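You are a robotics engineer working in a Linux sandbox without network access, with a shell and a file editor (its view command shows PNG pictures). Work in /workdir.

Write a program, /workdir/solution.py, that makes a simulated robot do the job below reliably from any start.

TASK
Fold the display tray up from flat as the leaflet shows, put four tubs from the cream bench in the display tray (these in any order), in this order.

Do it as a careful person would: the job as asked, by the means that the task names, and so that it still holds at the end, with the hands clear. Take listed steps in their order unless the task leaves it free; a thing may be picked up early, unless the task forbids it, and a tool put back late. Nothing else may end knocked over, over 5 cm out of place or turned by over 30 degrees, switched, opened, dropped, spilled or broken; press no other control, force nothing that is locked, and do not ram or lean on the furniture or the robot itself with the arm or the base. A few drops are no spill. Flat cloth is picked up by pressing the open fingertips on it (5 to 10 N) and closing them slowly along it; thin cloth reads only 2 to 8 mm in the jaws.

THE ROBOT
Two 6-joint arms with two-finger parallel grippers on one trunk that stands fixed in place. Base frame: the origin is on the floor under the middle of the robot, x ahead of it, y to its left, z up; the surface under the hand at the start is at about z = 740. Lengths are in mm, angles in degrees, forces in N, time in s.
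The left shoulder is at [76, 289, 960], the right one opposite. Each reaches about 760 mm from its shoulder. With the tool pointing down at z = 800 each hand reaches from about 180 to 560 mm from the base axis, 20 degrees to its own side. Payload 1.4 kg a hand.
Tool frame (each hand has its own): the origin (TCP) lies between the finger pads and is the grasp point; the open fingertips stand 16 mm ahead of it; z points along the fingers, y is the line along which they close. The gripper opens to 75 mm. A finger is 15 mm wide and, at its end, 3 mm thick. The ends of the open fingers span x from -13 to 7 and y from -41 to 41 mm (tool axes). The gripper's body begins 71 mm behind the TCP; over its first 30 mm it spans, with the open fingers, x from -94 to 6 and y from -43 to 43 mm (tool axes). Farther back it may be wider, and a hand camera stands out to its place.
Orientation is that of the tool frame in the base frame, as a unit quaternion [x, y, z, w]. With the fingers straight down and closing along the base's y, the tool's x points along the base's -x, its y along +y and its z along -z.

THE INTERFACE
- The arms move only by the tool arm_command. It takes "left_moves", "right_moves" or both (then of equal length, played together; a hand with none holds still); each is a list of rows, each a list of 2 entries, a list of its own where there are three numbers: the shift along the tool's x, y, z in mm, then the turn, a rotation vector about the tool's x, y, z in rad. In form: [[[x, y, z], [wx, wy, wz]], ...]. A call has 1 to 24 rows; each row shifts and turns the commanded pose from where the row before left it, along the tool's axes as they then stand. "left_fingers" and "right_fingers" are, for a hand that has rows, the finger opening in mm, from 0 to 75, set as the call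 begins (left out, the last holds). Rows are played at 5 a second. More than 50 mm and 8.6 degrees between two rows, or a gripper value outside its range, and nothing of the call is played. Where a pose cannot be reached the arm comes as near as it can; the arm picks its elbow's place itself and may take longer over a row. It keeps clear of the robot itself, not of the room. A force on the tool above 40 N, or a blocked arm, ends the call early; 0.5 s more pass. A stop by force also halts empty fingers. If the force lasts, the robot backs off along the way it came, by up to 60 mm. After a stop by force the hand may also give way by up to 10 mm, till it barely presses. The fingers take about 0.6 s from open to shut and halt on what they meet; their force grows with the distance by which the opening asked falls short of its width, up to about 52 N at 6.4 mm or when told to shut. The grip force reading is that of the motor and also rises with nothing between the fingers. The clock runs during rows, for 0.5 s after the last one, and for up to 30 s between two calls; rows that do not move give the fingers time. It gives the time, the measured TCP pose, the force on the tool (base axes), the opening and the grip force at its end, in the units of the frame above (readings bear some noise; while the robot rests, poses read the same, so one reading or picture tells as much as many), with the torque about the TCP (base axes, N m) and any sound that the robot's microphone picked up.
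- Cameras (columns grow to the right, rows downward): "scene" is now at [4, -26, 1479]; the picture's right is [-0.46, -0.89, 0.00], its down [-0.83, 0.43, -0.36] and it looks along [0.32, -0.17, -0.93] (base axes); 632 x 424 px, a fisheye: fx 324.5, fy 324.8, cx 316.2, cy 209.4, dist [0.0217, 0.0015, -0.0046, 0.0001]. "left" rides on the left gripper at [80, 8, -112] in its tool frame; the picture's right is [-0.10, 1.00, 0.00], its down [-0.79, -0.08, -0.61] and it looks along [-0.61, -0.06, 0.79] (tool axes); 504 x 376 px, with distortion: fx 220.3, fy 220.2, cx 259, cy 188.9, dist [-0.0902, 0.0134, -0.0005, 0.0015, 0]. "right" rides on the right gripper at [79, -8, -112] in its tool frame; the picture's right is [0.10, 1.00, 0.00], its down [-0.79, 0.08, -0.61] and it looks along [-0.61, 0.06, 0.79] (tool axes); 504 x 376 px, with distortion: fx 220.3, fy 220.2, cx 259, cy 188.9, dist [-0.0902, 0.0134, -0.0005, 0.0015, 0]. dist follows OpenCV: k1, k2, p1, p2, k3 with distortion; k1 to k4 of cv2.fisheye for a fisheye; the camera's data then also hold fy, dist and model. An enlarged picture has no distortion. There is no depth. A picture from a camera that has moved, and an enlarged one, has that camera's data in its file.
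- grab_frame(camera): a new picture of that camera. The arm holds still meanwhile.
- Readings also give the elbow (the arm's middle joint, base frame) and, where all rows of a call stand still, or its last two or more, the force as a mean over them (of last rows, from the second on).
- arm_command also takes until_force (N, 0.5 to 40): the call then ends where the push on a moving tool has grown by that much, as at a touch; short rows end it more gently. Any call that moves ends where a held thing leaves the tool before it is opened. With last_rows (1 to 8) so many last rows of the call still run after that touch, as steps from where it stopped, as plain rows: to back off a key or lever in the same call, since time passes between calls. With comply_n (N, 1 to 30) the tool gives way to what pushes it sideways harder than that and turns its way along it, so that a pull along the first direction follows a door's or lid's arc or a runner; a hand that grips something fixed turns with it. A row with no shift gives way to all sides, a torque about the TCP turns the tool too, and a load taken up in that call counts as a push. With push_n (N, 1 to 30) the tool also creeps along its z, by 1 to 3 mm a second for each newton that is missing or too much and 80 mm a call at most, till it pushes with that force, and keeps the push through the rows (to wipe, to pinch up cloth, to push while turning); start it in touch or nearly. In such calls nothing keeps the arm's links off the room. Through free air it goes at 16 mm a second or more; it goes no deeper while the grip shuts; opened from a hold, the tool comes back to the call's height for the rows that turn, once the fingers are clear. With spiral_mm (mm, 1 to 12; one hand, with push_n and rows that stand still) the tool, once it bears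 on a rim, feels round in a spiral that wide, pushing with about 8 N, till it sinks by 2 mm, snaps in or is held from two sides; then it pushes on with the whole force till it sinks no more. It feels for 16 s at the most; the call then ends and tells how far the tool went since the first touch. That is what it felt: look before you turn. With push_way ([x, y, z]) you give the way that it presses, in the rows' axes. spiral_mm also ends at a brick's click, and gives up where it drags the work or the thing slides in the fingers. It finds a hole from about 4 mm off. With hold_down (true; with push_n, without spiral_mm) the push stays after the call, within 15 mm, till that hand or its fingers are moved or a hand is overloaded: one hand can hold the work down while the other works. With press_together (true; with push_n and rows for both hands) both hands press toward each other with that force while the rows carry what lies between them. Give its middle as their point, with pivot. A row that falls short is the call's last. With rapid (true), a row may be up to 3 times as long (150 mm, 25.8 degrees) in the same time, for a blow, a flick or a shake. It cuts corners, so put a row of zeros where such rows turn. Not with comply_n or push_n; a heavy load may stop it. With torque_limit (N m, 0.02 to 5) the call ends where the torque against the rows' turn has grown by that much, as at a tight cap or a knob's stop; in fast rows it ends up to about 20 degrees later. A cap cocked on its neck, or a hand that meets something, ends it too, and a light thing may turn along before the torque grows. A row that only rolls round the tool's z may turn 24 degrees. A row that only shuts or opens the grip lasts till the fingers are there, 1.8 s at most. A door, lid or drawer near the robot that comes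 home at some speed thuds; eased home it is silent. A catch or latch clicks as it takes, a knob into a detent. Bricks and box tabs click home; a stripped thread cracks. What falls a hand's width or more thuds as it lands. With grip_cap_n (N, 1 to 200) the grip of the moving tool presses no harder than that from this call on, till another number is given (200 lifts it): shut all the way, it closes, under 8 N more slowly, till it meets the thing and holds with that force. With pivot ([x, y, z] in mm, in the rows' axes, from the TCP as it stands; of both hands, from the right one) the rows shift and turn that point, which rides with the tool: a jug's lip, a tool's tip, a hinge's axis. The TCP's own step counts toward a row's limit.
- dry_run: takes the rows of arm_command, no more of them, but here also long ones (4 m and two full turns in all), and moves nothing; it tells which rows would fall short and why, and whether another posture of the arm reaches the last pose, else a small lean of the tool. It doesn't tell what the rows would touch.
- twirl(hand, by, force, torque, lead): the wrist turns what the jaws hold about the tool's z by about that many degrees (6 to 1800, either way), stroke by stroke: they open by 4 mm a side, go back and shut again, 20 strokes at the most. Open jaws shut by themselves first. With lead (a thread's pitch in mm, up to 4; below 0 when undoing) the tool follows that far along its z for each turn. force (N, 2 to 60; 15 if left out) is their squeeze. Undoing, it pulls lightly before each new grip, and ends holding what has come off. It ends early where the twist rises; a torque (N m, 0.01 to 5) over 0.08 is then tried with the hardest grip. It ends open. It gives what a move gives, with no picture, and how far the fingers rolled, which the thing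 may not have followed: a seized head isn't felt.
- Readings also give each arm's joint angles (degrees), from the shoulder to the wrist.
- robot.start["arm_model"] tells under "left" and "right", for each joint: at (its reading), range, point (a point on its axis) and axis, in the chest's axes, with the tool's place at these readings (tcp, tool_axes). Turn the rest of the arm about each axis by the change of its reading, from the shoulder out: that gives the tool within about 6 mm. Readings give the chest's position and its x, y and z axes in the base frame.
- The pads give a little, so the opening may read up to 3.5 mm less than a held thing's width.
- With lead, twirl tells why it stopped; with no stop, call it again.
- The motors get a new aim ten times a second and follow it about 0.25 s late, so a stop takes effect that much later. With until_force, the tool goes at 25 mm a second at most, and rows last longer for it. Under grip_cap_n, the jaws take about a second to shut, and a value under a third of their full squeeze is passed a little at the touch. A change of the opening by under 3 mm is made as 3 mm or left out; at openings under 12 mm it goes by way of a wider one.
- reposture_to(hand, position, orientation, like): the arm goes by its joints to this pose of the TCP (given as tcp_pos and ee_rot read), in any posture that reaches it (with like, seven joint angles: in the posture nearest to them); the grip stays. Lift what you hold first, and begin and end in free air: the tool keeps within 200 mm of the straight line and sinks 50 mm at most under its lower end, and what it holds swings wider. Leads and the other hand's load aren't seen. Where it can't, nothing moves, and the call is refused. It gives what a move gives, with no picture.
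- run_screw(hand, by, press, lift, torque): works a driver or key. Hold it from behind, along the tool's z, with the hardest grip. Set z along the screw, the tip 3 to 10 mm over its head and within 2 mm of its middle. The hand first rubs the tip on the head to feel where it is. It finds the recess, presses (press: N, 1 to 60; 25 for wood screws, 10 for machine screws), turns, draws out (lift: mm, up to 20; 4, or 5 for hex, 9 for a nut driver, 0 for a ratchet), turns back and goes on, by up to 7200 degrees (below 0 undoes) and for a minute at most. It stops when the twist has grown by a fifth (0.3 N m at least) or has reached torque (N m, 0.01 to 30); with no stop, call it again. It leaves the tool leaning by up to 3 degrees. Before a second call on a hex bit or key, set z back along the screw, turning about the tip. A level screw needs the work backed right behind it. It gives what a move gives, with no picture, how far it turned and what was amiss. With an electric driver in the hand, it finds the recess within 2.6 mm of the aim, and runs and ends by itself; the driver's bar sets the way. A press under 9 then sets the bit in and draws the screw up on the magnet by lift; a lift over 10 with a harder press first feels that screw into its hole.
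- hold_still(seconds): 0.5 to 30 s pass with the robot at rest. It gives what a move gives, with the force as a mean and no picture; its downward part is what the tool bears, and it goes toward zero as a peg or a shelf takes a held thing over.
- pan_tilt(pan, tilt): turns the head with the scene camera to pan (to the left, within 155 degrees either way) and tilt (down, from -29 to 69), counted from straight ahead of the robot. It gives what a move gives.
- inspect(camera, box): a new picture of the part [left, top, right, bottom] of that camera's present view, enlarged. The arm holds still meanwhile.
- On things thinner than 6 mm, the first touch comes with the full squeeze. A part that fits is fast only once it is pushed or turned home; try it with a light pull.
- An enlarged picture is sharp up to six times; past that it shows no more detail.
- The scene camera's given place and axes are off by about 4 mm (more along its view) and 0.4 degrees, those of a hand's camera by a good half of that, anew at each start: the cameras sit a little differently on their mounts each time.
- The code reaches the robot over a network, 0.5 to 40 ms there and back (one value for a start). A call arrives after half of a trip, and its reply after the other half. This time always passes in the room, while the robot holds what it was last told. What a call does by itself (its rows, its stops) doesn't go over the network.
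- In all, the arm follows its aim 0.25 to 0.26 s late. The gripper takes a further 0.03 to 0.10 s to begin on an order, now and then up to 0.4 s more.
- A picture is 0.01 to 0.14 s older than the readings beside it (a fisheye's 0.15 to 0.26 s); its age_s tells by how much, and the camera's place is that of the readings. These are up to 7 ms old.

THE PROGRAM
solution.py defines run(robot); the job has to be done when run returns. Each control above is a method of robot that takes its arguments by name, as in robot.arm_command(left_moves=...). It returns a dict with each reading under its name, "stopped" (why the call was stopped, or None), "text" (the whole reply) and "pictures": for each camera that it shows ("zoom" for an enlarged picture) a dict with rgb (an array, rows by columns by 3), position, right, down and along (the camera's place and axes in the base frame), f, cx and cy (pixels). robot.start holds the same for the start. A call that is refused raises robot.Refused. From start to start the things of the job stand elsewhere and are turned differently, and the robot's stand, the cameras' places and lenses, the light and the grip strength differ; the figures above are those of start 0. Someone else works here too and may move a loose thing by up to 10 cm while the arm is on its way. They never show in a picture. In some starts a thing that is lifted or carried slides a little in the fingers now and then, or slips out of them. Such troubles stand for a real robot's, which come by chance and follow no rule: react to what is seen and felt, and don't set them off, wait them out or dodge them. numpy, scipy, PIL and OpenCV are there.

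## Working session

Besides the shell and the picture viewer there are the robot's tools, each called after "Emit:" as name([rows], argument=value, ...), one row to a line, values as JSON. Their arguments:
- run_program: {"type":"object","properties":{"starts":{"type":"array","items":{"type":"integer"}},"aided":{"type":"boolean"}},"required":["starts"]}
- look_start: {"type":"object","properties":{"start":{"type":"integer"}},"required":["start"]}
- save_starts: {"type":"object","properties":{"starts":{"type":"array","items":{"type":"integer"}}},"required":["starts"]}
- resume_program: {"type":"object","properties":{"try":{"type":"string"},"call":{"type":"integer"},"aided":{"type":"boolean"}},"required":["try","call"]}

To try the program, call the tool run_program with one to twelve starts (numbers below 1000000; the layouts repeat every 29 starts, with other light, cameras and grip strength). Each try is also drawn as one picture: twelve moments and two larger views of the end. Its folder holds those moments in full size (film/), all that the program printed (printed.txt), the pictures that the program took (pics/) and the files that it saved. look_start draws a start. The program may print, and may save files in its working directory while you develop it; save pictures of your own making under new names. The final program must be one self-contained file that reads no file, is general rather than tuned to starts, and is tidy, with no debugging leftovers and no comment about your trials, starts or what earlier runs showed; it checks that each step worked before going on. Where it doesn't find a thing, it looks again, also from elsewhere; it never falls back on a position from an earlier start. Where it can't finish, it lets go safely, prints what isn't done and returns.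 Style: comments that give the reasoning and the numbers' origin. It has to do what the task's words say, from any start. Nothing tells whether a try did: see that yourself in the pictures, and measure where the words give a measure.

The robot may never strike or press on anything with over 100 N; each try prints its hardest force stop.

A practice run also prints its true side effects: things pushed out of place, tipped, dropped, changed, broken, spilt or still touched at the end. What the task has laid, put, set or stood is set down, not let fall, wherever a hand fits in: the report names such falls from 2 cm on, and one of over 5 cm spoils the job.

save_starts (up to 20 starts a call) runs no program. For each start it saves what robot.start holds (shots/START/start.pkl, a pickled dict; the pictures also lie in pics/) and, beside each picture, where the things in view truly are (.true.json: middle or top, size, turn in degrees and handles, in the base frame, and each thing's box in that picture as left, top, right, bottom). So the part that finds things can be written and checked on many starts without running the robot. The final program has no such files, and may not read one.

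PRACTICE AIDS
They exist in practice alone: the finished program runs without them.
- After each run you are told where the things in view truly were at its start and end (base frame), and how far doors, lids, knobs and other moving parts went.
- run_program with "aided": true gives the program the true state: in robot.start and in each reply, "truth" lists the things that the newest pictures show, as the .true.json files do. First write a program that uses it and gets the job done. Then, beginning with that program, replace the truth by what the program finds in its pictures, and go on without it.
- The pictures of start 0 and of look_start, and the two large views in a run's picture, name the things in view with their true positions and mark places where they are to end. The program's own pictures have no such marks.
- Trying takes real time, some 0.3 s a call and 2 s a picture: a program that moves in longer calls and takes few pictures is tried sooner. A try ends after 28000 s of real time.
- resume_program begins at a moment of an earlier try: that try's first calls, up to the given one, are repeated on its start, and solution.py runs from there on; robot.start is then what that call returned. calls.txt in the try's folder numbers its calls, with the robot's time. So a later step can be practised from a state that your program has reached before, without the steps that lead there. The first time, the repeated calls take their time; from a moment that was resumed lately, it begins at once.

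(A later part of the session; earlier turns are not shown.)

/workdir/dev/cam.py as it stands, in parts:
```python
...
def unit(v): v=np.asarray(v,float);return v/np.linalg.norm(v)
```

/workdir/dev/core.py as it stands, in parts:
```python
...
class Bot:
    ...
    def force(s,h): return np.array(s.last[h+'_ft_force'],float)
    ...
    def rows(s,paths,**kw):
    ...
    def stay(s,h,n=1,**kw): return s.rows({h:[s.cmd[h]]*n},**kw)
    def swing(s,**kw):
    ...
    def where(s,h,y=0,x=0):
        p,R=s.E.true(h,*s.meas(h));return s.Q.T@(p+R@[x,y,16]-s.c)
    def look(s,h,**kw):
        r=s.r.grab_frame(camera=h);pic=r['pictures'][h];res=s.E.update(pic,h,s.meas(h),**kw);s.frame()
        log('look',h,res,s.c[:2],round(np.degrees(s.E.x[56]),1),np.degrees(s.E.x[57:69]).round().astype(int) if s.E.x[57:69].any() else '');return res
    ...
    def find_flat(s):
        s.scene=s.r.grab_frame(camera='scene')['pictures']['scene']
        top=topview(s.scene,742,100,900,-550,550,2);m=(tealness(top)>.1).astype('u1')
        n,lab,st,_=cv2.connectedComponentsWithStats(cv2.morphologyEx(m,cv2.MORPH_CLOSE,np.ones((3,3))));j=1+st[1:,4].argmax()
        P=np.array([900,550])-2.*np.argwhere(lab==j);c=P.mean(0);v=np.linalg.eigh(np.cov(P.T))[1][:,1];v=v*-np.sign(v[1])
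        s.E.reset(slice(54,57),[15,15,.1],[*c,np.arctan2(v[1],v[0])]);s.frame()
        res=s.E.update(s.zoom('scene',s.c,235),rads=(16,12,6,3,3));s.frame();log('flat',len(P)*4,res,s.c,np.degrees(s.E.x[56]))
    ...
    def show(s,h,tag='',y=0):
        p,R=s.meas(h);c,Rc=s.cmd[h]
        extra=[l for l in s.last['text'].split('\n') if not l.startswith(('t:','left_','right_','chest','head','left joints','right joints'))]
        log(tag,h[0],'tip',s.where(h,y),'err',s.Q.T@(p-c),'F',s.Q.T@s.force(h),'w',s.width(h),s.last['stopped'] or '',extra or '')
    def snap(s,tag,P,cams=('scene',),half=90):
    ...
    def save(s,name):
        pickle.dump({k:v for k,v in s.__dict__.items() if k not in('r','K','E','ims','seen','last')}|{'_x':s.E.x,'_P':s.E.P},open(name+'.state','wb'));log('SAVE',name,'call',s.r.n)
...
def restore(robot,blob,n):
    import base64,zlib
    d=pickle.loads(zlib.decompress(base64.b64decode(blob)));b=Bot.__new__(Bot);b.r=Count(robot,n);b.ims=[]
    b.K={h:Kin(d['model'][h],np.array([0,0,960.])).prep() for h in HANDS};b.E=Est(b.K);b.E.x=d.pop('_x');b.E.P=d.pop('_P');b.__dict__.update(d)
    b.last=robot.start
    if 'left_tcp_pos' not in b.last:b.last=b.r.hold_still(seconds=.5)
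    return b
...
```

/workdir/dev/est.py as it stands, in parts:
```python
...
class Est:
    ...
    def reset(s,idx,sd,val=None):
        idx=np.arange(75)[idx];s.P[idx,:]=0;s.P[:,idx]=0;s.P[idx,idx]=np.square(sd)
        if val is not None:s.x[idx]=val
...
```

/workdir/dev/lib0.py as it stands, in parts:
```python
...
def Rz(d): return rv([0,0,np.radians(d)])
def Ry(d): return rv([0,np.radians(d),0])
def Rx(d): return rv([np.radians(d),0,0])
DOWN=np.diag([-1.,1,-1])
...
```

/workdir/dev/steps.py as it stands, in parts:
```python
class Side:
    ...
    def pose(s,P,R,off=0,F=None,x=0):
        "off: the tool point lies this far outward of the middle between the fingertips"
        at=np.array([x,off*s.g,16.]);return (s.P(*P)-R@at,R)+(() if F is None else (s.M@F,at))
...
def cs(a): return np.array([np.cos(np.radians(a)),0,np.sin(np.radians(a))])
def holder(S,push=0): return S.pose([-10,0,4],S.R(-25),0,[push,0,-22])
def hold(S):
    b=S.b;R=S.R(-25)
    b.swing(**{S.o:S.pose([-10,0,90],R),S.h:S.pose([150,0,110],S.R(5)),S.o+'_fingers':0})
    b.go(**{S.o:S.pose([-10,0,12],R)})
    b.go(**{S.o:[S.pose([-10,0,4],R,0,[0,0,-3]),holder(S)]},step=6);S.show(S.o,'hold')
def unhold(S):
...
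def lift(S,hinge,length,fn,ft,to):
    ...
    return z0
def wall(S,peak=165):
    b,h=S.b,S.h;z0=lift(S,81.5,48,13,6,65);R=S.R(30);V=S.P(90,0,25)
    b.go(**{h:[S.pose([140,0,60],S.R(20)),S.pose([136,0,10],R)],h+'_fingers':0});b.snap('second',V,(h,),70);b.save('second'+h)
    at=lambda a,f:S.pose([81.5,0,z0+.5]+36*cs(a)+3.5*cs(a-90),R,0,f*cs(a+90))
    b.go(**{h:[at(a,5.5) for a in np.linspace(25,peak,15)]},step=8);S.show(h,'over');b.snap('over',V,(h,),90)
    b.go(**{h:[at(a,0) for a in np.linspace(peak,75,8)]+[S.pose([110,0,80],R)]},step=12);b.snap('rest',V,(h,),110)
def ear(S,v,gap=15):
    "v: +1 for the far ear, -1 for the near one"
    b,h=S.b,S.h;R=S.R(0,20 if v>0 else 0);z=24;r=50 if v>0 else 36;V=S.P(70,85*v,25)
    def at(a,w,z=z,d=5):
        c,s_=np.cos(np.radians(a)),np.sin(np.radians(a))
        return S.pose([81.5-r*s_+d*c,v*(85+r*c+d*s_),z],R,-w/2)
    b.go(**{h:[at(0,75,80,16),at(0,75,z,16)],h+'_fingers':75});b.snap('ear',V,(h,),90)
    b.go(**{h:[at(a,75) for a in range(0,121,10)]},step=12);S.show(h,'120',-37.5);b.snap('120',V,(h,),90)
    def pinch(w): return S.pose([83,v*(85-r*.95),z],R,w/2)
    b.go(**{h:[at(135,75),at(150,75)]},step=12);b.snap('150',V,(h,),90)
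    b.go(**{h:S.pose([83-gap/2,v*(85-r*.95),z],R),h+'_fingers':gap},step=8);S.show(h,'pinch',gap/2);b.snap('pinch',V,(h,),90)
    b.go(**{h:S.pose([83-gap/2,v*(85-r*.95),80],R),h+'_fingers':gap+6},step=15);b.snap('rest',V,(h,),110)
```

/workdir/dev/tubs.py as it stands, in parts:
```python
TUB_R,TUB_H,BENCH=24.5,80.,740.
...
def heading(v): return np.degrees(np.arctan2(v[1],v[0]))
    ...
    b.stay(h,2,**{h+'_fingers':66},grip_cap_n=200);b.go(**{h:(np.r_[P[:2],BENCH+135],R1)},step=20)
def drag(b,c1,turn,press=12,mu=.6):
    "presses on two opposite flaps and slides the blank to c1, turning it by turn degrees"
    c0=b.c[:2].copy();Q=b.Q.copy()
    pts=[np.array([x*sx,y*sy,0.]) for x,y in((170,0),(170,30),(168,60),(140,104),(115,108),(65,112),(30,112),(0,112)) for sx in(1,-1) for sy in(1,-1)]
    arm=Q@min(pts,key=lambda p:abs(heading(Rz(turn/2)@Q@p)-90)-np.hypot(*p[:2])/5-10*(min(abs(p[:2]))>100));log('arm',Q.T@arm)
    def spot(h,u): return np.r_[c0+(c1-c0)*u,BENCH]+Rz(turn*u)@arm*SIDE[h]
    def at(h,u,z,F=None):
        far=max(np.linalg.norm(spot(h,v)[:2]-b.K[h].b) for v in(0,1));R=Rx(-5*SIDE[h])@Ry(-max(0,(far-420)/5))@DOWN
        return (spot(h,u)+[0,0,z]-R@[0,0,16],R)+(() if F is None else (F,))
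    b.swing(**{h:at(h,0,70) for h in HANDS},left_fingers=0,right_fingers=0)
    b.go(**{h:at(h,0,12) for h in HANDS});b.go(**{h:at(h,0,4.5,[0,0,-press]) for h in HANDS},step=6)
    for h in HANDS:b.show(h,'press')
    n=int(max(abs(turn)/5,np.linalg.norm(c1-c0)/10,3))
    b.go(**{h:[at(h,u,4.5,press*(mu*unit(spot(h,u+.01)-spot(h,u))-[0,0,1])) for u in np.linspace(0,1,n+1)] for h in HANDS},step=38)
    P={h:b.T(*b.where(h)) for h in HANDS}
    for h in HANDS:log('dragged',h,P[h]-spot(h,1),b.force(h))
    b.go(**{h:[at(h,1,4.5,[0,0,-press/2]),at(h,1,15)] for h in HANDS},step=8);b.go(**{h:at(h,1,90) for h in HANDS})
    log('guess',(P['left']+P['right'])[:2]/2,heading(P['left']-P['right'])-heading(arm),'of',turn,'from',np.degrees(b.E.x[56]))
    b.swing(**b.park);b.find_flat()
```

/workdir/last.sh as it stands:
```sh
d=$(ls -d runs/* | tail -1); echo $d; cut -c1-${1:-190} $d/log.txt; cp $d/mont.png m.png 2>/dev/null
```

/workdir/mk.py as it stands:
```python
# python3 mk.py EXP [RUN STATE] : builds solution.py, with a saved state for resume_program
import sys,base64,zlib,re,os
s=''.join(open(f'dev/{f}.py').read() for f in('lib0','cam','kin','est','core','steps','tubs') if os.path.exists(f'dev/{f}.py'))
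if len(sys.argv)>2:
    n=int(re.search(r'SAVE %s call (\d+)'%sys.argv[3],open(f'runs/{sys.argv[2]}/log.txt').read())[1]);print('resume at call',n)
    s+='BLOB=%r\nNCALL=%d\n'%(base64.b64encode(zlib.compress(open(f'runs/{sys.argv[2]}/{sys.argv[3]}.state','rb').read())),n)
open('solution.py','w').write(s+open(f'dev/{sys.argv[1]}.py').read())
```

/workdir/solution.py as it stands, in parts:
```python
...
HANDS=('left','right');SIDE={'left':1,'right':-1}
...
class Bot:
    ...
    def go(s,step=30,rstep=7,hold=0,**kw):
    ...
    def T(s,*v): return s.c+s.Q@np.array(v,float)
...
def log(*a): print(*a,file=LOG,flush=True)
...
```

```bash
cd /workdir && python3 - <<'E'
s=open('dev/tubs.py').read()
s=s[:s.index('def drag')]
s+='''def drag(b,c1,turn,press=12,mu=.55):
    "presses on two opposite flaps and slides the blank to c1, turning it by turn degrees"
    c0=b.c[:2].copy();Q=b.Q.copy()
    pts=[np.array([x*sx,y*sy,0.]) for x,y in((168,0),(168,30),(166,60),(140,102),(110,106),(65,110),(30,110),(0,110)) for sx in(1,-1) for sy in(1,-1)]
    arm=Q@min(pts,key=lambda p:abs(heading(Rz(turn/2)@Q@p)-90));log('arm',Q.T@arm)
    def spot(h,u): return np.r_[c0+(c1-c0)*u,BENCH]+Rz(turn*u)@arm*SIDE[h]
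    def at(h,u,z,F=None):
        far=max(np.linalg.norm(spot(h,v)[:2]-b.K[h].b) for v in(0,1));R=Rx(-5*SIDE[h])@Ry(-max(0,(far-420)/5))@DOWN
        return (spot(h,u)+[0,0,z]-R@[0,0,16],R)+(() if F is None else (F,))
    b.swing(**{h:at(h,0,70) for h in HANDS},left_fingers=0,right_fingers=0)
    b.go(**{h:at(h,0,12) for h in HANDS});b.go(**{h:at(h,0,4,[0,0,-press]) for h in HANDS},step=6)
    for h in HANDS:b.show(h,'press')
    z0={h:b.where(h)[2] for h in HANDS}
    n=int(max(abs(turn)/4,np.linalg.norm(c1-c0)/10,3))
    b.go(**{h:[at(h,u,z0[h],press*(mu*unit(spot(h,u+.01)-spot(h,u))-[0,0,1])) for u in np.linspace(0,1,n+1)] for h in HANDS},step=38)
    P={h:b.T(*b.where(h)) for h in HANDS}
    for h in HANDS:log('dragged',h,P[h]-spot(h,1),b.force(h))
    def off(h,z):
        p,R=at(h,1,z0[h]+z);return p+(P[h]-spot(h,1))*[1,1,0],R
    b.go(**{h:[off(h,0),off(h,10)] for h in HANDS},step=12);b.go(**{h:at(h,1,90) for h in HANDS})
    log('guess',(P['left']+P['right'])[:2]/2,heading(P['left']-P['right'])-heading(arm),'of',turn,'from',np.degrees(b.E.x[56]))
    b.swing(**b.park);b.find_flat()
'''
open('dev/tubs.py','w').write(s)
E
cat > dev/e11.py <<'E'
def run(robot):
    b=restore(robot,BLOB,NCALL)
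    for c1,turn in(([465,0.],-35),([465,0.],-35),([465,0.],-35),([465,0.],-35),([465,0.],-35),([450,0.],None)):
        drag(b,np.array(c1),turn or (-np.degrees(b.E.x[56])+90)%180-90)
    b.save('poseA')
E
python3 mk.py e11 023_start3 cleared
```

```text
resume at call 79
```

Emit:
resume_program(try="023_start3", call=79)

```text
start 3: the program ran to its end; ended at 192 s after 54 calls; force stops 0; side effects: none; picture: runs/028_start3/film.png
truly, at the start (base frame, mm): display tray middle [435.0, -38.0, 741.0], turned 167.0 degrees; tub middle [502.0, 242.0, 780.0], turned -120.0 degrees; display tray inside top [434.0, -42.0, 743.0], turned 167.0 degrees; tub middle [570.0, -294.0, 780.0], turned -97.0 degrees; tub middle [582.0, 367.0, 780.0], turned -109.0 degrees; tub middle [374.0, -246.0, 780.0], turned -115.0 degrees; display tray back wall middle [411.0, -141.0, 741.0], turned to 0.0 degrees (shut 90.0, open 0.0); display tray right back ear middle [293.0, -112.0, 741.0], turned to -0.0 degrees (shut 90.0, open 0.0); display tray right outer wall middle [325.0, -12.0, 741.0], turned to 0.0 degrees (shut 90.0, open 0.0); display tray right wall top middle [299.0, -6.0, 741.0], turned to 0.0 degrees (shut 90.0, open 0.0); display tray left back ear middle [529.0, -168.0, 741.0], turned to 0.0 degrees (shut 90.0, open 0.0); display tray right inner wall middle [273.0, 0.0, 741.0], turned to 0.0 degrees (shut 90.0, open 0.0); display tray left outer wall middle [544.0, -64.0, 741.0], turned to 0.0 degrees (shut 90.0, open 0.0); display tray left wall top middle [571.0, -70.0, 741.0], turned to 0.0 degrees (shut 90.0, open 0.0); display tray front wall middle [459.0, 65.0, 741.0], turned to 0.0 degrees (shut 90.0, open 0.0); display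 tray left inner wall middle [597.0, -77.0, 741.0], turned to 0.0 degrees (shut 90.0, open 0.0)
truly, at the end (base frame, mm): display tray middle [450.0, 1.0, 742.0], turned 14.0 degrees; tub middle [403.0, -435.0, 780.0], turned -147.0 degrees; display tray inside top [449.0, 5.0, 743.0], turned 14.0 degrees; tub middle [392.0, 433.0, 780.0], turned -79.0 degrees; tub middle [496.0, -434.0, 780.0], turned -115.0 degrees; tub middle [485.0, 442.0, 780.0], turned -98.0 degrees; display tray left front ear middle [358.0, -130.0, 742.0], turned to 0.4 degrees (shut 90.0, open 0.0); display tray left back ear middle [307.0, 72.0, 742.0], turned to 0.7 degrees (shut 90.0, open 0.0)
truly, parts that move: display tray back wall turns from 90 (shut) to 0 (open) degrees: 0 at the start, -0.1 to 0.2 on the way, -0 at the end; display tray right back ear turns from 90 (shut) to 0 (open) degrees: -0 at the start, -0 to 0.6 on the way, 0.6 at the end; display tray right outer wall turns from 90 (shut) to 0 (open) degrees: 0 at the start, 0 to 0.3 on the way, 0.3 at the end; display tray right wall top turns from 90 (shut) to 0 (open) degrees: 0 at the start, -0.1 to 0 on the way, -0 at the end; display tray left back ear turns from 90 (shut) to 0 (open) degrees: 0 at the start, 0 to 1.2 on the way, 0.7 at the end; display tray right inner wall turns from 90 (shut) to 0 (open) degrees: 0 at the start, 0 to 0.2 on the way, 0 at the end; display tray left outer wall turns from 90 (shut) to 0 (open) degrees: 0 at the start, -0.1 to 0.4 on the way, 0.2 at the end; display tray left wall top turns from 90 (shut) to 0 (open) degrees: 0 at the start, -0.2 to 0 on the way, -0.1 at the end
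```

```bash
cd /workdir && sh last.sh 260
```

```text
runs/028_start3
arm [-65. 110.   0.]
press l tip [-74.7 113.2   3.6] err [-1.6 -2.5  8.2] F [-4.5  1.8 14.7] w 0.0  
press r tip [  63.6 -112.3    3.2] err [1.2 3.2 9. ] F [ 2.6  1.3 20.3] w 0.0  
dragged left [-9.3 10.9  5.3] [-9.6  1.4 12.8]
dragged right [2.1 1.4 3.8] [ 6.1 -7.2 19.5]
guess [461.4   6.2] -31.9568131566584 of -35 from -13.810534676051597
flat 82984 (185, 230) [453.6  -1.  740. ] -38.94067918569394
arm [-140.  102.    0.]
press l tip [-151.6   98.2    2.8] err [-1.9 -3.6  6.4] F [-1.7 -1.2 11.3] w 0.0  
press r tip [ 137.6 -104.8    3.6] err [-0.   5.5 10.2] F [ 2.   1.2 21.2] w 0.0  
dragged left [-2.8  2.3  5.9] [-8.8  2.8 14.1]
dragged right [-2.3  1.8  2.8] [ 6.2 -3.5 15.5]
guess [462.5   2. ] -34.89543752184737 of -35 from -38.94067918569394
flat 82592 (200, 217) [458.1  -0.7 740. ] -68.67768416110468
arm [-168.   -0.    0.]
press l tip [-175.6   -6.1    2.9] err [-0.4 -3.7  6.1] F [-0.2 -1.5  9.1] w 0.0  
press r tip [167.5  -5.7   4.2] err [-1.9  5.9 12.1] F [ 0.9 -0.4 22.3] w 0.0  
dragged left [-9.2  5.   5.2] [-9.4  1.1 11.4]
dragged right [4.2 2.2 2.4] [ 7.1 -2.6 13.5]
guess [462.5   3.6] -32.68091763621955 of -35 from -68.67768416110468
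flat 82396 (209, 212) [450.9  -0.5 740. ] -91.54111466185903
arm [-166.  -60.    0.]
press l tip [-170.6  -69.4    2.7] err [ 1.  -3.2  5.7] F [ 0.9  2.  11.3] w 0.0  
press r tip [165.2  57.7   3.7] err [-6.   5.7 10.7] F [-0.6  1.5 21.4] w 0.0  
dragged left [-4.5  4.   5.7] [-8.6  2.9 11. ]
dragged right [1.8 3.4 2.3] [ 6.9 -3.  14.2]
guess [463.7   3.7] -33.98476091782672 of -35 from -91.54111466185903
flat 82796 (181, 218) [442.8   3.  740. ] -115.73008240490624
arm [-110. -106.    0.]
press l tip [-110.2 -116.8    2.8] err [ 2.7 -2.7  6.1] F [ 0.5 -2.  10.3] w 0.0  
press r tip [112.6 103.5   3.6] err [-5.4  1.5 10.3] F [ 0.6  0.9 21.5] w 0.0  
dragged left [-5.4  5.7  5.5] [-7.5  3.1 13.5]
dragged right [-0.4  1.1  2.3] [ 7.2 -3.4 15.6]
guess [462.1   3.4] -33.85813614638195 of -35 from -115.73008240490624
flat 82904 (193, 231) [456.1   0.9 740. ] -142.7283470243655
arm [ -30. -110.    0.]
press l tip [ -27.1 -118.3    3.2] err [ 3.3 -0.6  7.8] F [ 0.3 -1.1 14.7] w 0.0  
press r tip [ 32.6 109.7   4.1] err [-9.3  0.3 12. ] F [ 3.5 -0.7 23.4] w 0.0  
dragged left [-12.8   8.4   5.3] [-10.2   3.1  12.2]
dragged right [11.8  1.4  2.6] [ 6.9 -3.4 14.5]
guess [449.5   4.9] -30.888645446596513 of -37.27165297563451 from -142.7283470243655
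flat 82084 (193, 238) [452.5  -0.8 740. ] -166.18649130240405
SAVE poseA call 133
```

```bash
cd /workdir
python3 - <<'E'
s=open('dev/steps.py').read()
old=s[s.index('def wall('):s.index('def ear(')]
new='''def wall(S,peak=165):
    b,h=S.b,S.h;z0=lift(S,81.5,48,13,6,65);R=S.R(30);V=S.P(90,0,25);H=np.array([81.5,0,z0])
    b.go(**{h:[S.pose([142,0,60],S.R(20)),S.pose([136,0,10],R)],h+'_fingers':0});b.snap('second',V,(h,),70);b.save('second'+h)
    def at(a,f):
        edge=48*cs(a)-15*cs(60)+6*cs(-30);face=35*cs(a)+4*cs(a-90);u=np.clip((a-55)/25,0,1)
        return S.pose(H+edge*(1-u)+face*u,R,0,f*cs(a+90))
    b.go(**{h:[at(25,0)]+[at(a,5.5) for a in np.linspace(30,130,11)]},step=8);S.show(h,'130');b.snap('130',V,(h,),90)
    b.go(**{h:[at(a,5.5) for a in np.linspace(135,peak,4)]},step=8);S.show(h,'over');b.snap('over',V,(h,),90)
    b.go(**{h:[at(a,0) for a in np.linspace(peak,80,8)]+[S.pose([115,0,80],R)]},step=12);b.snap('rest',V,(h,),110)
'''
s=s.replace(old,new).replace("b.go(**{S.o:[S.pose([-10,0,4],R,0,[0,0,-3]),holder(S)]},step=6)","b.go(**{S.o:[S.pose([-10,0,4],R,0,[0,0,-2]),holder(S)]},step=6)")
open('dev/steps.py','w').write(s)
E
cat > dev/e13.py <<'E'
def run(robot):
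    b=restore(robot,BLOB,NCALL)
    for i in range(3):
        turn=(-np.degrees(b.E.x[56])+90)%180-90
        if abs(turn)<5 and np.linalg.norm(b.c[:2]-[450,0])<15:break
        drag(b,np.array([450,0.]),turn*1.3+3*np.sign(turn))
    b.save('poseA')
    S=Side(b,'right');hold(S);b.E.reset(slice(54,57),[3,3,.02]);b.look(S.h);b.save('held')
    wall(S);b.save('wall1')
E
python3 mk.py e13 023_start3 cleared
```

```text
resume at call 79
```

Emit:
resume_program(try="023_start3", call=79, aided=true)

```text
start 3: the program ran to its end; ended at 149 s after 27 calls; force stops 0; side effects: tub tray is still touched; picture: runs/029_start3/film.png
truly, at the start (base frame, mm): display tray middle [435.0, -38.0, 741.0], turned 167.0 degrees; tub middle [502.0, 242.0, 780.0], turned -120.0 degrees; display tray inside top [434.0, -42.0, 743.0], turned 167.0 degrees; tub middle [570.0, -294.0, 780.0], turned -97.0 degrees; tub middle [582.0, 367.0, 780.0], turned -109.0 degrees; tub middle [374.0, -246.0, 780.0], turned -115.0 degrees; display tray back wall middle [411.0, -141.0, 741.0], turned to 0.0 degrees (shut 90.0, open 0.0); display tray right back ear middle [293.0, -112.0, 741.0], turned to -0.0 degrees (shut 90.0, open 0.0); display tray right outer wall middle [325.0, -12.0, 741.0], turned to 0.0 degrees (shut 90.0, open 0.0); display tray right wall top middle [299.0, -6.0, 741.0], turned to 0.0 degrees (shut 90.0, open 0.0); display tray left back ear middle [529.0, -168.0, 741.0], turned to 0.0 degrees (shut 90.0, open 0.0); display tray right inner wall middle [273.0, 0.0, 741.0], turned to 0.0 degrees (shut 90.0, open 0.0); display tray left outer wall middle [544.0, -64.0, 741.0], turned to 0.0 degrees (shut 90.0, open 0.0); display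 tray left wall top middle [571.0, -70.0, 741.0], turned to 0.0 degrees (shut 90.0, open 0.0); display tray front wall middle [459.0, 65.0, 741.0], turned to 0.0 degrees (shut 90.0, open 0.0); display tray left inner wall middle [597.0, -77.0, 741.0], turned to 0.0 degrees (shut 90.0, open 0.0)
truly, at the end (base frame, mm): display tray middle [444.0, -1.0, 741.0], turned 179.0 degrees; tub middle [403.0, -435.0, 780.0], turned -147.0 degrees; display tray inside top [444.0, -5.0, 743.0], turned 179.0 degrees; tub middle [392.0, 433.0, 780.0], turned -79.0 degrees; tub middle [496.0, -434.0, 780.0], turned -115.0 degrees; tub middle [485.0, 442.0, 780.0], turned -98.0 degrees; display tray back wall middle [443.0, -90.0, 765.0], turned to 74.1 degrees (shut 90.0, open 0.0); display tray front wall middle [446.0, 104.0, 742.0], turned to 0.0 degrees (shut 90.0, open 0.0); display tray right outer wall middle [332.0, 0.0, 741.0], turned to 0.0 degrees (shut 90.0, open 0.0); display tray left outer wall middle [557.0, -3.0, 742.0], turned to 0.0 degrees (shut 90.0, open 0.0); display tray right wall top middle [304.0, 0.0, 742.0], turned to -0.0 degrees (shut 90.0, open 0.0); display tray left back ear middle [564.0, -96.0, 762.0], turned to -8.7 degrees (shut 90.0, open 0.0); display tray right back ear middle [322.0, -93.0, 762.0], turned to -8.7 degrees (shut 90.0, open 0.0); display tray right front ear middle [324.0, 104.0, 742.0], turned to 1.2 degrees (shut 90.0, open 0.0); display tray left wall top middle [584.0, -3.0, 742.0], turned to -0.0 degrees (shut 90.0, open 0.0); display tray left front ear middle [567.0, 101.0, 742.0], turned to 0.1 degrees (shut 90.0, open 0.0)
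truly, parts that move: display tray back wall turns from 90 (shut) to 0 (open) degrees: 0 at the start, -0.1 to 143.8 on the way, 74.1 at the end; display tray right back ear turns from 90 (shut) to 0 (open) degrees: -0 at the start, -17.5 to 1.3 on the way, -8.7 at the end; display tray right outer wall turns from 90 (shut) to 0 (open) degrees: 0 at the start, 0 to 0.6 on the way, 0 at the end; display tray right wall top turns from 90 (shut) to 0 (open) degrees: 0 at the start, 0 to 0 on the way, -0 at the end; display tray left back ear turns from 90 (shut) to 0 (open) degrees: 0 at the start, -17.5 to 0.2 on the way, -8.7 at the end; display tray right inner wall turns from 90 (shut) to 0 (open) degrees: 0 at the start, 0 to 0 on the way, -0 at the end; display tray left outer wall turns from 90 (shut) to 0 (open) degrees: 0 at the start, 0 to 0.1 on the way, 0 at the end; display tray left wall top turns from 90 (shut) to 0 (open) degrees: 0 at the start, 0 to 0 on the way, -0 at the end
```

```bash
cd /workdir && sh last.sh 260
```

```text
runs/029_start3
arm [  0. 110.   0.]
press l tip [ -8.3 111.8   4.6] err [-1.4 -3.6 11.8] F [ 0.4 -0.3 17.3] w 0.0  
press r tip [  -3.4 -113.2    2.3] err [-0.   3.3  5.9] F [ 1.3  1.1 20.9] w 0.0  
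dragged left [-2.8  4.8  4.1] [ 4.9 -5.4  8.3]
dragged right [-20.5  -3.3   4.2] [-8.1 -6.6 18.4]
guess [438.4   0.8] 16.23683396223771 of 20.953695078867085 from -13.810534676051597
flat 81832 (181, 240) [446.3  -4.1 740. ] -1.1674713392271667
SAVE poseA call 88
hold l tip [-13.6  -9.    2.1] lean [-24.4  -1. ] err [22.1 -5.2 28.7] F [ 0.3  0.2 24.2] w 0.0 22.7 
look right (69, 133) [446.8  -4.6] -1.1 
SAVE held call 92
down r tip [133.2  -3.5   1.6] lean [ 4.9 -0.7] err [ 0.2 -3.   4.5] F [-0.3  2.8 14.6] w 59.6 0.1 
push r tip [121.7  -4.6   2.9] lean [ 6.1 -0.5] err [32.2 -6.3 -1.8] F [12.7 -4.8  9. ] w 60.7 4.7 
up r tip [100.   -5.2  43.6] lean [ 3.5 -0.4] err [37.6 -6.7 -1.6] F [14.7 -3.1  7.6] w 60.9 5.0 
SNAP up ([444.0, -2.0, 741.0], 179.0, 0) {'back wall': 57.3, 'right back ear': 1.2, 'right front ear': 1.2}
SNAP second ([444.0, -2.0, 741.0], 179.0, 0) {'back wall': 25.5, 'right back ear': 1.2, 'right front ear': 1.2}
SAVE secondright call 100
130 r tip [60.6 -0.9 31.6] lean [30.4  0.2] err [ 3.9 -0.2  0.9] F [ 4.3 -4.6  5.5] w 0.0 0.1 
SNAP 130 ([444.0, -2.0, 741.0], 179.0, 0) {'back wall': 125.2, 'right back ear': 0.7, 'right front ear': 1.2}
over r tip [52.2 -2.2 21.6] lean [30.5 -0.9] err [ 0.7 -0.7 13.1] F [ 9.4 -0.8 20.8] w 0.0 0.6 
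SNAP over ([444.0, -2.0, 741.0], 179.0, 0) {'back wall': 143.8, 'left back ear': -17.5, 'right back ear': -17.5, 'right front ear': 1.2}
SNAP rest ([444.0, -1.0, 741.0], 179.0, 0) {'back wall': 74.1, 'left back ear': -8.7, 'right back ear': -8.7, 'right front ear': 1.2}
SAVE wall1 call 106
```

View /workdir/m.png

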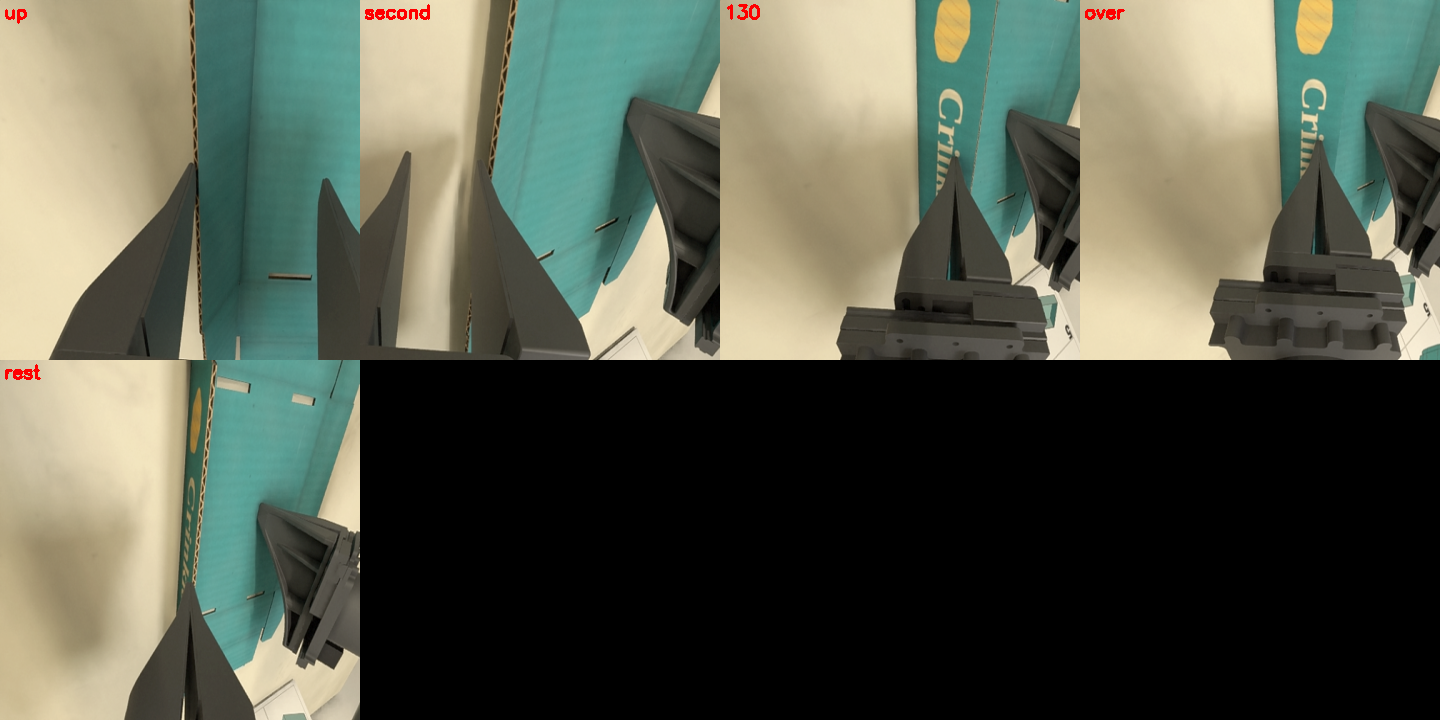

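```bash
cd /workdir
python3 - <<'E'
s=open('dev/steps.py').read()
s=s[:s.index('def wall(')]
s+='''def wall(S,peak=145):
    b,h=S.b,S.h;z0=lift(S,81.5,48,13,6,65);R=S.R(30);V=S.P(90,0,25);H=np.array([81.5,0,z0])
    b.go(**{h:S.pose([125,0,75],S.R(15))});b.stay(h,**{h+'_fingers':0})
    b.go(**{h:[S.pose([145,0,55],R),S.pose([138,0,10],R)]})
    def at(a,f):
        edge=48*cs(a)-15*cs(60)+6*cs(-30);face=35*cs(a)+4*cs(a-90);u=np.clip((a-55)/25,0,1)
        return S.pose(H+edge*(1-u)+face*u,R,0,f*cs(a+90))
    b.go(**{h:[at(25,0)]+[at(a,5.5) for a in np.linspace(30,peak,12)]},step=8);S.show(h,'over');b.snap('over',V,(h,),90)
    b.go(**{h:[at(a,0) for a in np.linspace(peak,80,8)]+[S.pose([115,0,80],R)]},step=12)
def ear(S,v,peak=145):
    "v: +1 for the far ear, -1 for the near one"
    b,h=S.b,S.h;R=S.R(12,20 if v>0 else 0);z=24;r=48;V=S.P(70,85*v,25)
    def at(a,z=z,d=8):
        c,s_=np.cos(np.radians(a)),np.sin(np.radians(a));lead=14 if v>0 else 26
        return S.pose([89-r*s_+d*c,v*(85+r*c+lead*s_),z],R)
    b.go(**{h:[at(0,80,30),at(0,z,24)]});b.snap('ear',V,(h,),90)
    for A in(range(0,61,10),range(70,121,10),np.linspace(125,peak,3)):
        b.go(**{h:[at(a) for a in A]},step=12);S.show(h,'ear');b.snap(str(A[-1]),V,(h,),90)
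    b.go(**{h:[at(peak,50),at(peak-10,90)]},step=15);b.snap('rest',V,(h,),110)
'''
open('dev/steps.py','w').write(s)
E
cat > dev/e13.py <<'E'
def run(robot):
    b=restore(robot,BLOB,NCALL)
    S=Side(b,'right');ear(S,-1);ear(S,1);b.save('ears')
E
python3 mk.py e13 029_start3 wall1
```

```text
resume at call 106
```

Emit:
resume_program(try="029_start3", call=106, aided=true)

```text
start 3: the program ran to its end; ended at 167 s after 20 calls; force stops 0; side effects: tub tray is still touched; picture: runs/030_start3/film.png
truly, at the start (base frame, mm): display tray middle [435.0, -38.0, 741.0], turned 167.0 degrees; tub middle [502.0, 242.0, 780.0], turned -120.0 degrees; display tray inside top [434.0, -42.0, 743.0], turned 167.0 degrees; tub middle [570.0, -294.0, 780.0], turned -97.0 degrees; tub middle [582.0, 367.0, 780.0], turned -109.0 degrees; tub middle [374.0, -246.0, 780.0], turned -115.0 degrees; display tray back wall middle [411.0, -141.0, 741.0], turned to 0.0 degrees (shut 90.0, open 0.0); display tray right back ear middle [293.0, -112.0, 741.0], turned to -0.0 degrees (shut 90.0, open 0.0); display tray right outer wall middle [325.0, -12.0, 741.0], turned to 0.0 degrees (shut 90.0, open 0.0); display tray right wall top middle [299.0, -6.0, 741.0], turned to 0.0 degrees (shut 90.0, open 0.0); display tray left back ear middle [529.0, -168.0, 741.0], turned to 0.0 degrees (shut 90.0, open 0.0); display tray right inner wall middle [273.0, 0.0, 741.0], turned to 0.0 degrees (shut 90.0, open 0.0); display tray left outer wall middle [544.0, -64.0, 741.0], turned to 0.0 degrees (shut 90.0, open 0.0); display tray left wall top middle [571.0, -70.0, 741.0], turned to 0.0 degrees (shut 90.0, open 0.0); display tray front wall middle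 [459.0, 65.0, 741.0], turned to 0.0 degrees (shut 90.0, open 0.0); display tray left inner wall middle [597.0, -77.0, 741.0], turned to 0.0 degrees (shut 90.0, open 0.0)
truly, at the end (base frame, mm): display tray middle [442.0, 2.0, 741.0], turned -180.0 degrees; display tray inside top [442.0, -2.0, 743.0], turned -180.0 degrees; tub middle [392.0, 433.0, 780.0], turned -79.0 degrees; tub middle [485.0, 442.0, 780.0], turned -98.0 degrees; display tray left back ear middle [533.0, -56.0, 778.0], turned to 81.0 degrees (shut 90.0, open 0.0); display tray front wall middle [442.0, 108.0, 742.0], turned to 0.3 degrees (shut 90.0, open 0.0); display tray back wall middle [442.0, -90.0, 763.0], turned to 64.4 degrees (shut 90.0, open 0.0); display tray right outer wall middle [330.0, 2.0, 742.0], turned to 0.5 degrees (shut 90.0, open 0.0); display tray left outer wall middle [555.0, 2.0, 741.0], turned to 0.0 degrees (shut 90.0, open 0.0); display tray right wall top middle [303.0, 2.0, 742.0], turned to -1.3 degrees (shut 90.0, open 0.0); display tray left wall top middle [582.0, 2.0, 742.0], turned to 0.0 degrees (shut 90.0, open 0.0); display tray right front ear middle [321.0, 106.0, 742.0], turned to 1.0 degrees (shut 90.0, open 0.0); display tray left front ear middle [564.0, 107.0, 742.0], turned to 0.5 degrees (shut 90.0, open 0.0); display tray left inner wall middle [609.0, 2.0, 742.0], turned to 0.4 degrees (shut 90.0, open 0.0); display tray right back ear middle [321.0, -89.0, 762.0], turned to 0.0 degrees (shut 90.0, open 0.0); display tray right inner wall middle [276.0, 2.0, 741.0], turned to -0.4 degrees (shut 90.0, open 0.0)
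truly, parts that move: display tray back wall turns from 90 (shut) to 0 (open) degrees: 0 at the start, -0.1 to 143.8 on the way, 64.4 at the end; display tray right back ear turns from 90 (shut) to 0 (open) degrees: -0 at the start, -17.5 to 14.6 on the way, 0 at the end; display tray right outer wall turns from 90 (shut) to 0 (open) degrees: 0 at the start, -2.5 to 0.6 on the way, 0.5 at the end; display tray right wall top turns from 90 (shut) to 0 (open) degrees: 0 at the start, -2 to 0 on the way, -1.3 at the end; display tray left back ear turns from 90 (shut) to 0 (open) degrees: 0 at the start, -17.5 to 159.1 on the way, 81 at the end; display tray right inner wall turns from 90 (shut) to 0 (open) degrees: 0 at the start, -0.4 to 0 on the way, -0.4 at the end; display tray left outer wall turns from 90 (shut) to 0 (open) degrees: 0 at the start, 0 to 0.7 on the way, 0 at the end; display tray left wall top turns from 90 (shut) to 0 (open) degrees: 0 at the start, 0 to 0 on the way, 0 at the end
```

```bash
cd /workdir && sh last.sh 260
```

```text
runs/030_start3
SNAP ear ([444.0, -1.0, 741.0], 179.0, 0) {'right back ear': -8.7, 'back wall': 74.1, 'right front ear': 1.2}
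ear r tip [  66.7 -138.5   22.3] lean [ 8.6 -1. ] err [14.5 -6.6 -1.7] F [ 7.4 -1.7  4.9] w 0.0 0.1 
SNAP 60 ([444.0, -1.0, 742.0], 179.0, 0) {'right back ear': 14.6, 'right wall top': -2.0, 'right outer wall': -1.1, 'back wall': 101.3, 'right front ear': 1.2}
ear r tip [  68.8 -126.8   27.5] lean [ 6.9 -9. ] err [ 24.6 -40.8   3.1] F [  7.2 -14.8   3. ] w 0.0 0.1 
SNAP 120 ([444.0, -1.0, 742.0], 179.0, 0) {'right back ear': 14.5, 'right outer wall': -2.5, 'right wall top': -2.0, 'back wall': 105.6, 'left outer wall': 0.7, 'right front ear': 1.2}
ear r tip [  76.4 -102.1   28.9] lean [ 7.7 -9. ] err [ 20.9 -39.1   4.5] F [  7.  -11.2   3.6] w 0.0 0.1 
SNAP 145.0 ([447.0, -1.0, 742.0], 180.0, 0) {'right back ear': 14.3, 'right outer wall': -0.9, 'back wall': 100.8, 'right wall top': -2.0, 'left outer wall': 0.7, 'right front ear': 1.1}
SNAP rest ([449.0, -1.0, 741.0], -180.0, 0) {'back wall': 74.2, 'right wall top': -1.5, 'right front ear': 1.1}
SNAP ear ([449.0, -1.0, 741.0], -180.0, 0) {'left back ear': -8.7, 'back wall': 74.2, 'right wall top': -1.5, 'right front ear': 1.1}
ear r tip [ 60.2 130.   25.6] lean [ 9.6 22.3] err [8.3 8.4 1.5] F [2.  6.1 0.9] w 0.0 0.1 
SNAP 60 ([449.0, -1.0, 741.0], -180.0, 0) {'left back ear': 31.0, 'back wall': 93.0, 'right wall top': -1.5, 'right front ear': 1.0}
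ear r tip [ 48.3 100.2  31. ] lean [ 9.5 26.6] err [ 4.1 25.4  6.7] F [-0.4 10.6 -0.2] w 0.0 0.4 
SNAP 120 ([442.0, 2.0, 741.0], -180.0, 0) {'left back ear': 84.4, 'back wall': 91.6, 'right wall top': -1.3, 'right front ear': 1.0}
ear r tip [55.7 61.4 24.1] lean [11. 22.] err [0.7 7.2 0. ] F [-2.6  6.1 -2.3] w 0.0 0.0 
SNAP 145.0 ([442.0, 2.0, 741.0], -180.0, 0) {'left back ear': 158.8, 'back wall': 70.0, 'right wall top': -1.3, 'right front ear': 1.0}
SNAP rest ([442.0, 2.0, 741.0], -180.0, 0) {'left back ear': 81.0, 'back wall': 64.4, 'right wall top': -1.3, 'right front ear': 1.0}
SAVE ears call 126
```

View /workdir/m.png

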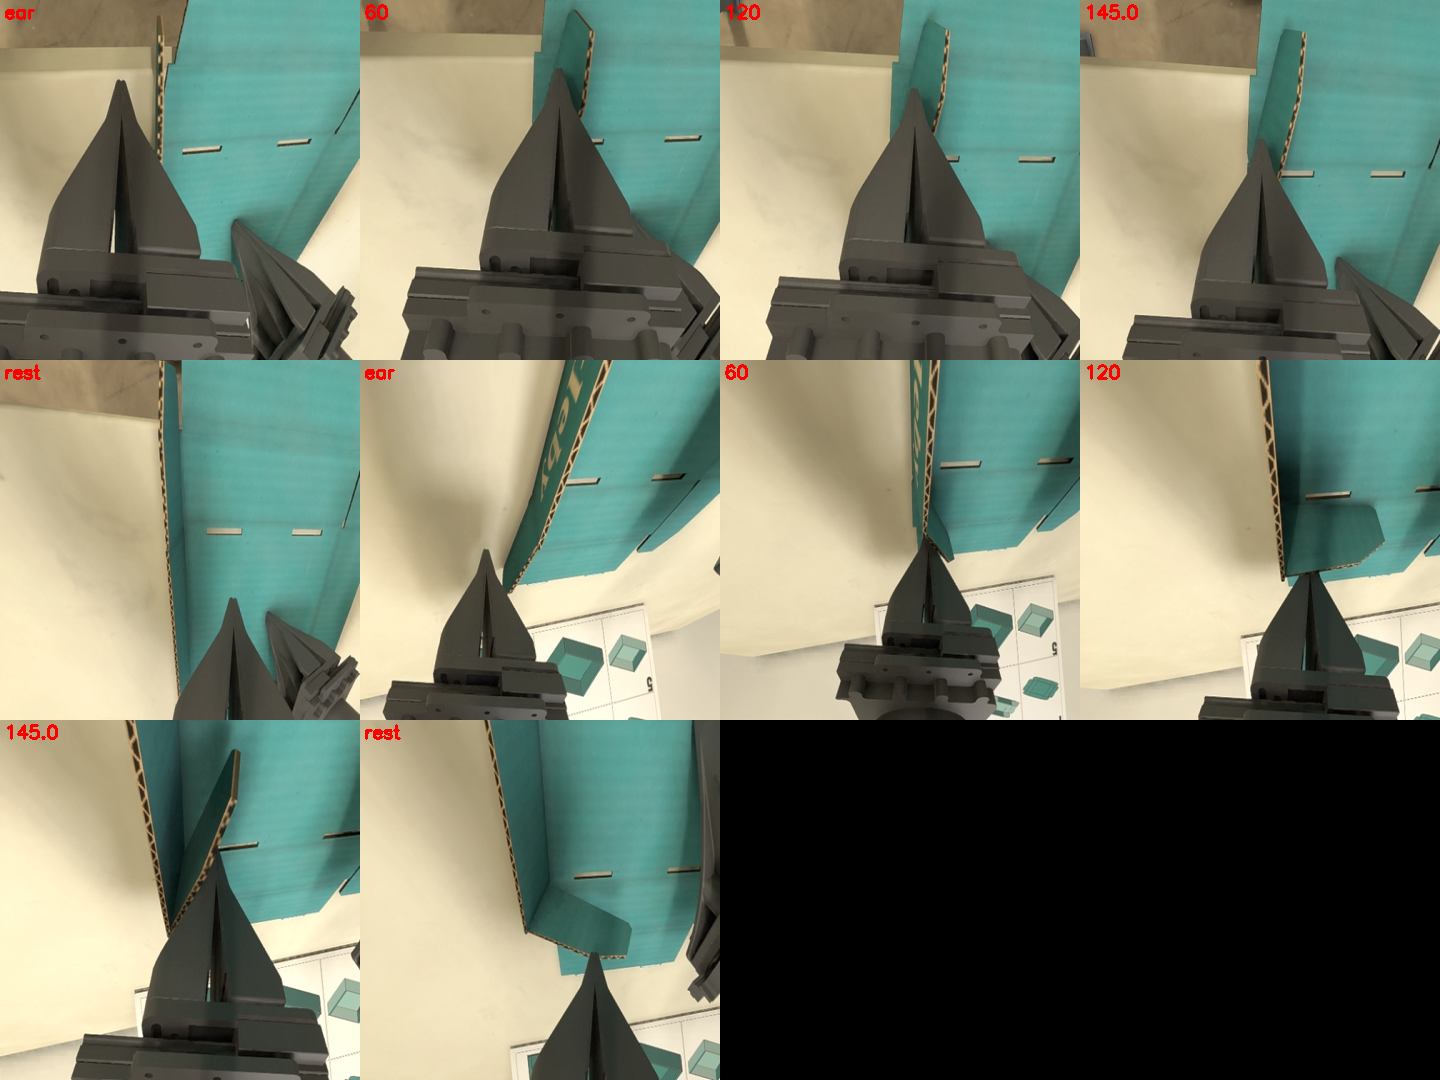

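```bash
cd /workdir && python3 - <<'E'
s=open('dev/steps.py').read()
s=s[:s.index('def ear(')]
s+='''def ear(S,v,peak=150):
    "v: +1 for the far ear, -1 for the near one"
    b,h=S.b,S.h;z=20;V=S.P(70,85*v,25)
    def at(a,z=z,d=None,f=0):
        c,s_=np.cos(np.radians(a)),np.sin(np.radians(a));r=np.interp(a,[0,90,150],[66,60,54])
        d=np.interp(a,[0,90,150],[5,17,19]) if d is None else d
        return S.pose([np.interp(a,[0,90,150],[89,89,95])-r*s_+d*c,v*(85+r*c+d*s_),z],S.R(np.interp(a,[0,90,150],[28,15,8]),20),0,f*np.array([-c,-v*s_,0]))
    b.go(**{h:[at(0,80,32),at(0,z,22)]});b.snap('ear',V,(h,),90)
    for A in(range(0,61,10),range(70,121,10),np.linspace(125,peak,3)):
        b.go(**{h:[at(a,f=1.5) for a in A]},step=12);S.show(h,'ear');b.snap(str(A[-1]),V,(h,),90)
    b.go(**{h:[at(peak-20),at(peak-30,50),at(peak-30,90)]},step=15);b.snap('rest',V,(h,),110)
'''
open('dev/steps.py','w').write(s)
E
python3 mk.py e13 029_start3 wall1
```

```text
resume at call 106
```

Emit:
resume_program(try="029_start3", call=106, aided=true)

```text
start 3: the program ran to its end; ended at 168 s after 20 calls; force stops 2, the hardest at 48 N; side effects: none; picture: runs/031_start3/film.png
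truly, at the start (base frame, mm): display tray middle [435.0, -38.0, 741.0], turned 167.0 degrees; tub middle [502.0, 242.0, 780.0], turned -120.0 degrees; display tray inside top [434.0, -42.0, 743.0], turned 167.0 degrees; tub middle [570.0, -294.0, 780.0], turned -97.0 degrees; tub middle [582.0, 367.0, 780.0], turned -109.0 degrees; tub middle [374.0, -246.0, 780.0], turned -115.0 degrees; display tray back wall middle [411.0, -141.0, 741.0], turned to 0.0 degrees (shut 90.0, open 0.0); display tray right back ear middle [293.0, -112.0, 741.0], turned to -0.0 degrees (shut 90.0, open 0.0); display tray right outer wall middle [325.0, -12.0, 741.0], turned to 0.0 degrees (shut 90.0, open 0.0); display tray right wall top middle [299.0, -6.0, 741.0], turned to 0.0 degrees (shut 90.0, open 0.0); display tray left back ear middle [529.0, -168.0, 741.0], turned to 0.0 degrees (shut 90.0, open 0.0); display tray right inner wall middle [273.0, 0.0, 741.0], turned to 0.0 degrees (shut 90.0, open 0.0); display tray left outer wall middle [544.0, -64.0, 741.0], turned to 0.0 degrees (shut 90.0, open 0.0); display tray left wall top middle [571.0, -70.0, 741.0], turned to 0.0 degrees (shut 90.0, open 0.0); display tray front wall middle [459.0, 65.0, 741.0], turned to 0.0 degrees (shut 90.0, open 0.0); display tray left inner wall middle [597.0, -77.0, 741.0], turned to 0.0 degrees (shut 90.0, open 0.0)
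truly, at the end (base frame, mm): display tray middle [514.0, 64.0, 741.0], turned -173.0 degrees; tub middle [403.0, -435.0, 780.0], turned -147.0 degrees; display tray inside top [515.0, 60.0, 743.0], turned -173.0 degrees; tub middle [392.0, 433.0, 780.0], turned -79.0 degrees; tub middle [496.0, -434.0, 780.0], turned -115.0 degrees; tub middle [485.0, 442.0, 780.0], turned -98.0 degrees; display tray right outer wall middle [402.0, 51.0, 742.0], turned to 0.0 degrees (shut 90.0, open 0.0); display tray right back ear middle [404.0, -37.0, 764.0], turned to 0.2 degrees (shut 90.0, open 0.0); display tray back wall middle [524.0, -23.0, 765.0], turned to 74.4 degrees (shut 90.0, open 0.0); display tray right wall top middle [375.0, 48.0, 741.0], turned to -0.0 degrees (shut 90.0, open 0.0); display tray right inner wall middle [348.0, 45.0, 742.0], turned to 0.1 degrees (shut 90.0, open 0.0); display tray right front ear middle [381.0, 153.0, 742.0], turned to 0.6 degrees (shut 90.0, open 0.0); display tray left back ear middle [645.0, -14.0, 762.0], turned to -8.3 degrees (shut 90.0, open 0.0); display tray front wall middle [502.0, 169.0, 742.0], turned to 0.1 degrees (shut 90.0, open 0.0); display tray left outer wall middle [626.0, 77.0, 742.0], turned to 0.1 degrees (shut 90.0, open 0.0); display tray left wall top middle [653.0, 80.0, 742.0], turned to -0.0 degrees (shut 90.0, open 0.0)
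truly, parts that move: display tray back wall turns from 90 (shut) to 0 (open) degrees: 0 at the start, 0 to 133.2 on the way, 74.4 at the end; display tray right back ear turns from 90 (shut) to 0 (open) degrees: -0 at the start, -8.7 to 6.4 on the way, 0.2 at the end; display tray right outer wall turns from 90 (shut) to 0 (open) degrees: 0 at the start, -4.4 to 0.2 on the way, 0 at the end; display tray right wall top turns from 90 (shut) to 0 (open) degrees: 0 at the start, -2 to 0 on the way, -0 at the end; display tray left back ear turns from 90 (shut) to 0 (open) degrees: 0 at the start, -8.7 to 0 on the way, -8.3 at the end; display tray right inner wall turns from 90 (shut) to 0 (open) degrees: 0 at the start, -0.4 to 0.1 on the way, 0.1 at the end; display tray left outer wall turns from 90 (shut) to 0 (open) degrees: 0 at the start, 0 to 1 on the way, 0.1 at the end; display tray left wall top turns from 90 (shut) to 0 (open) degrees: 0 at the start, 0 to 0 on the way, -0 at the end
```

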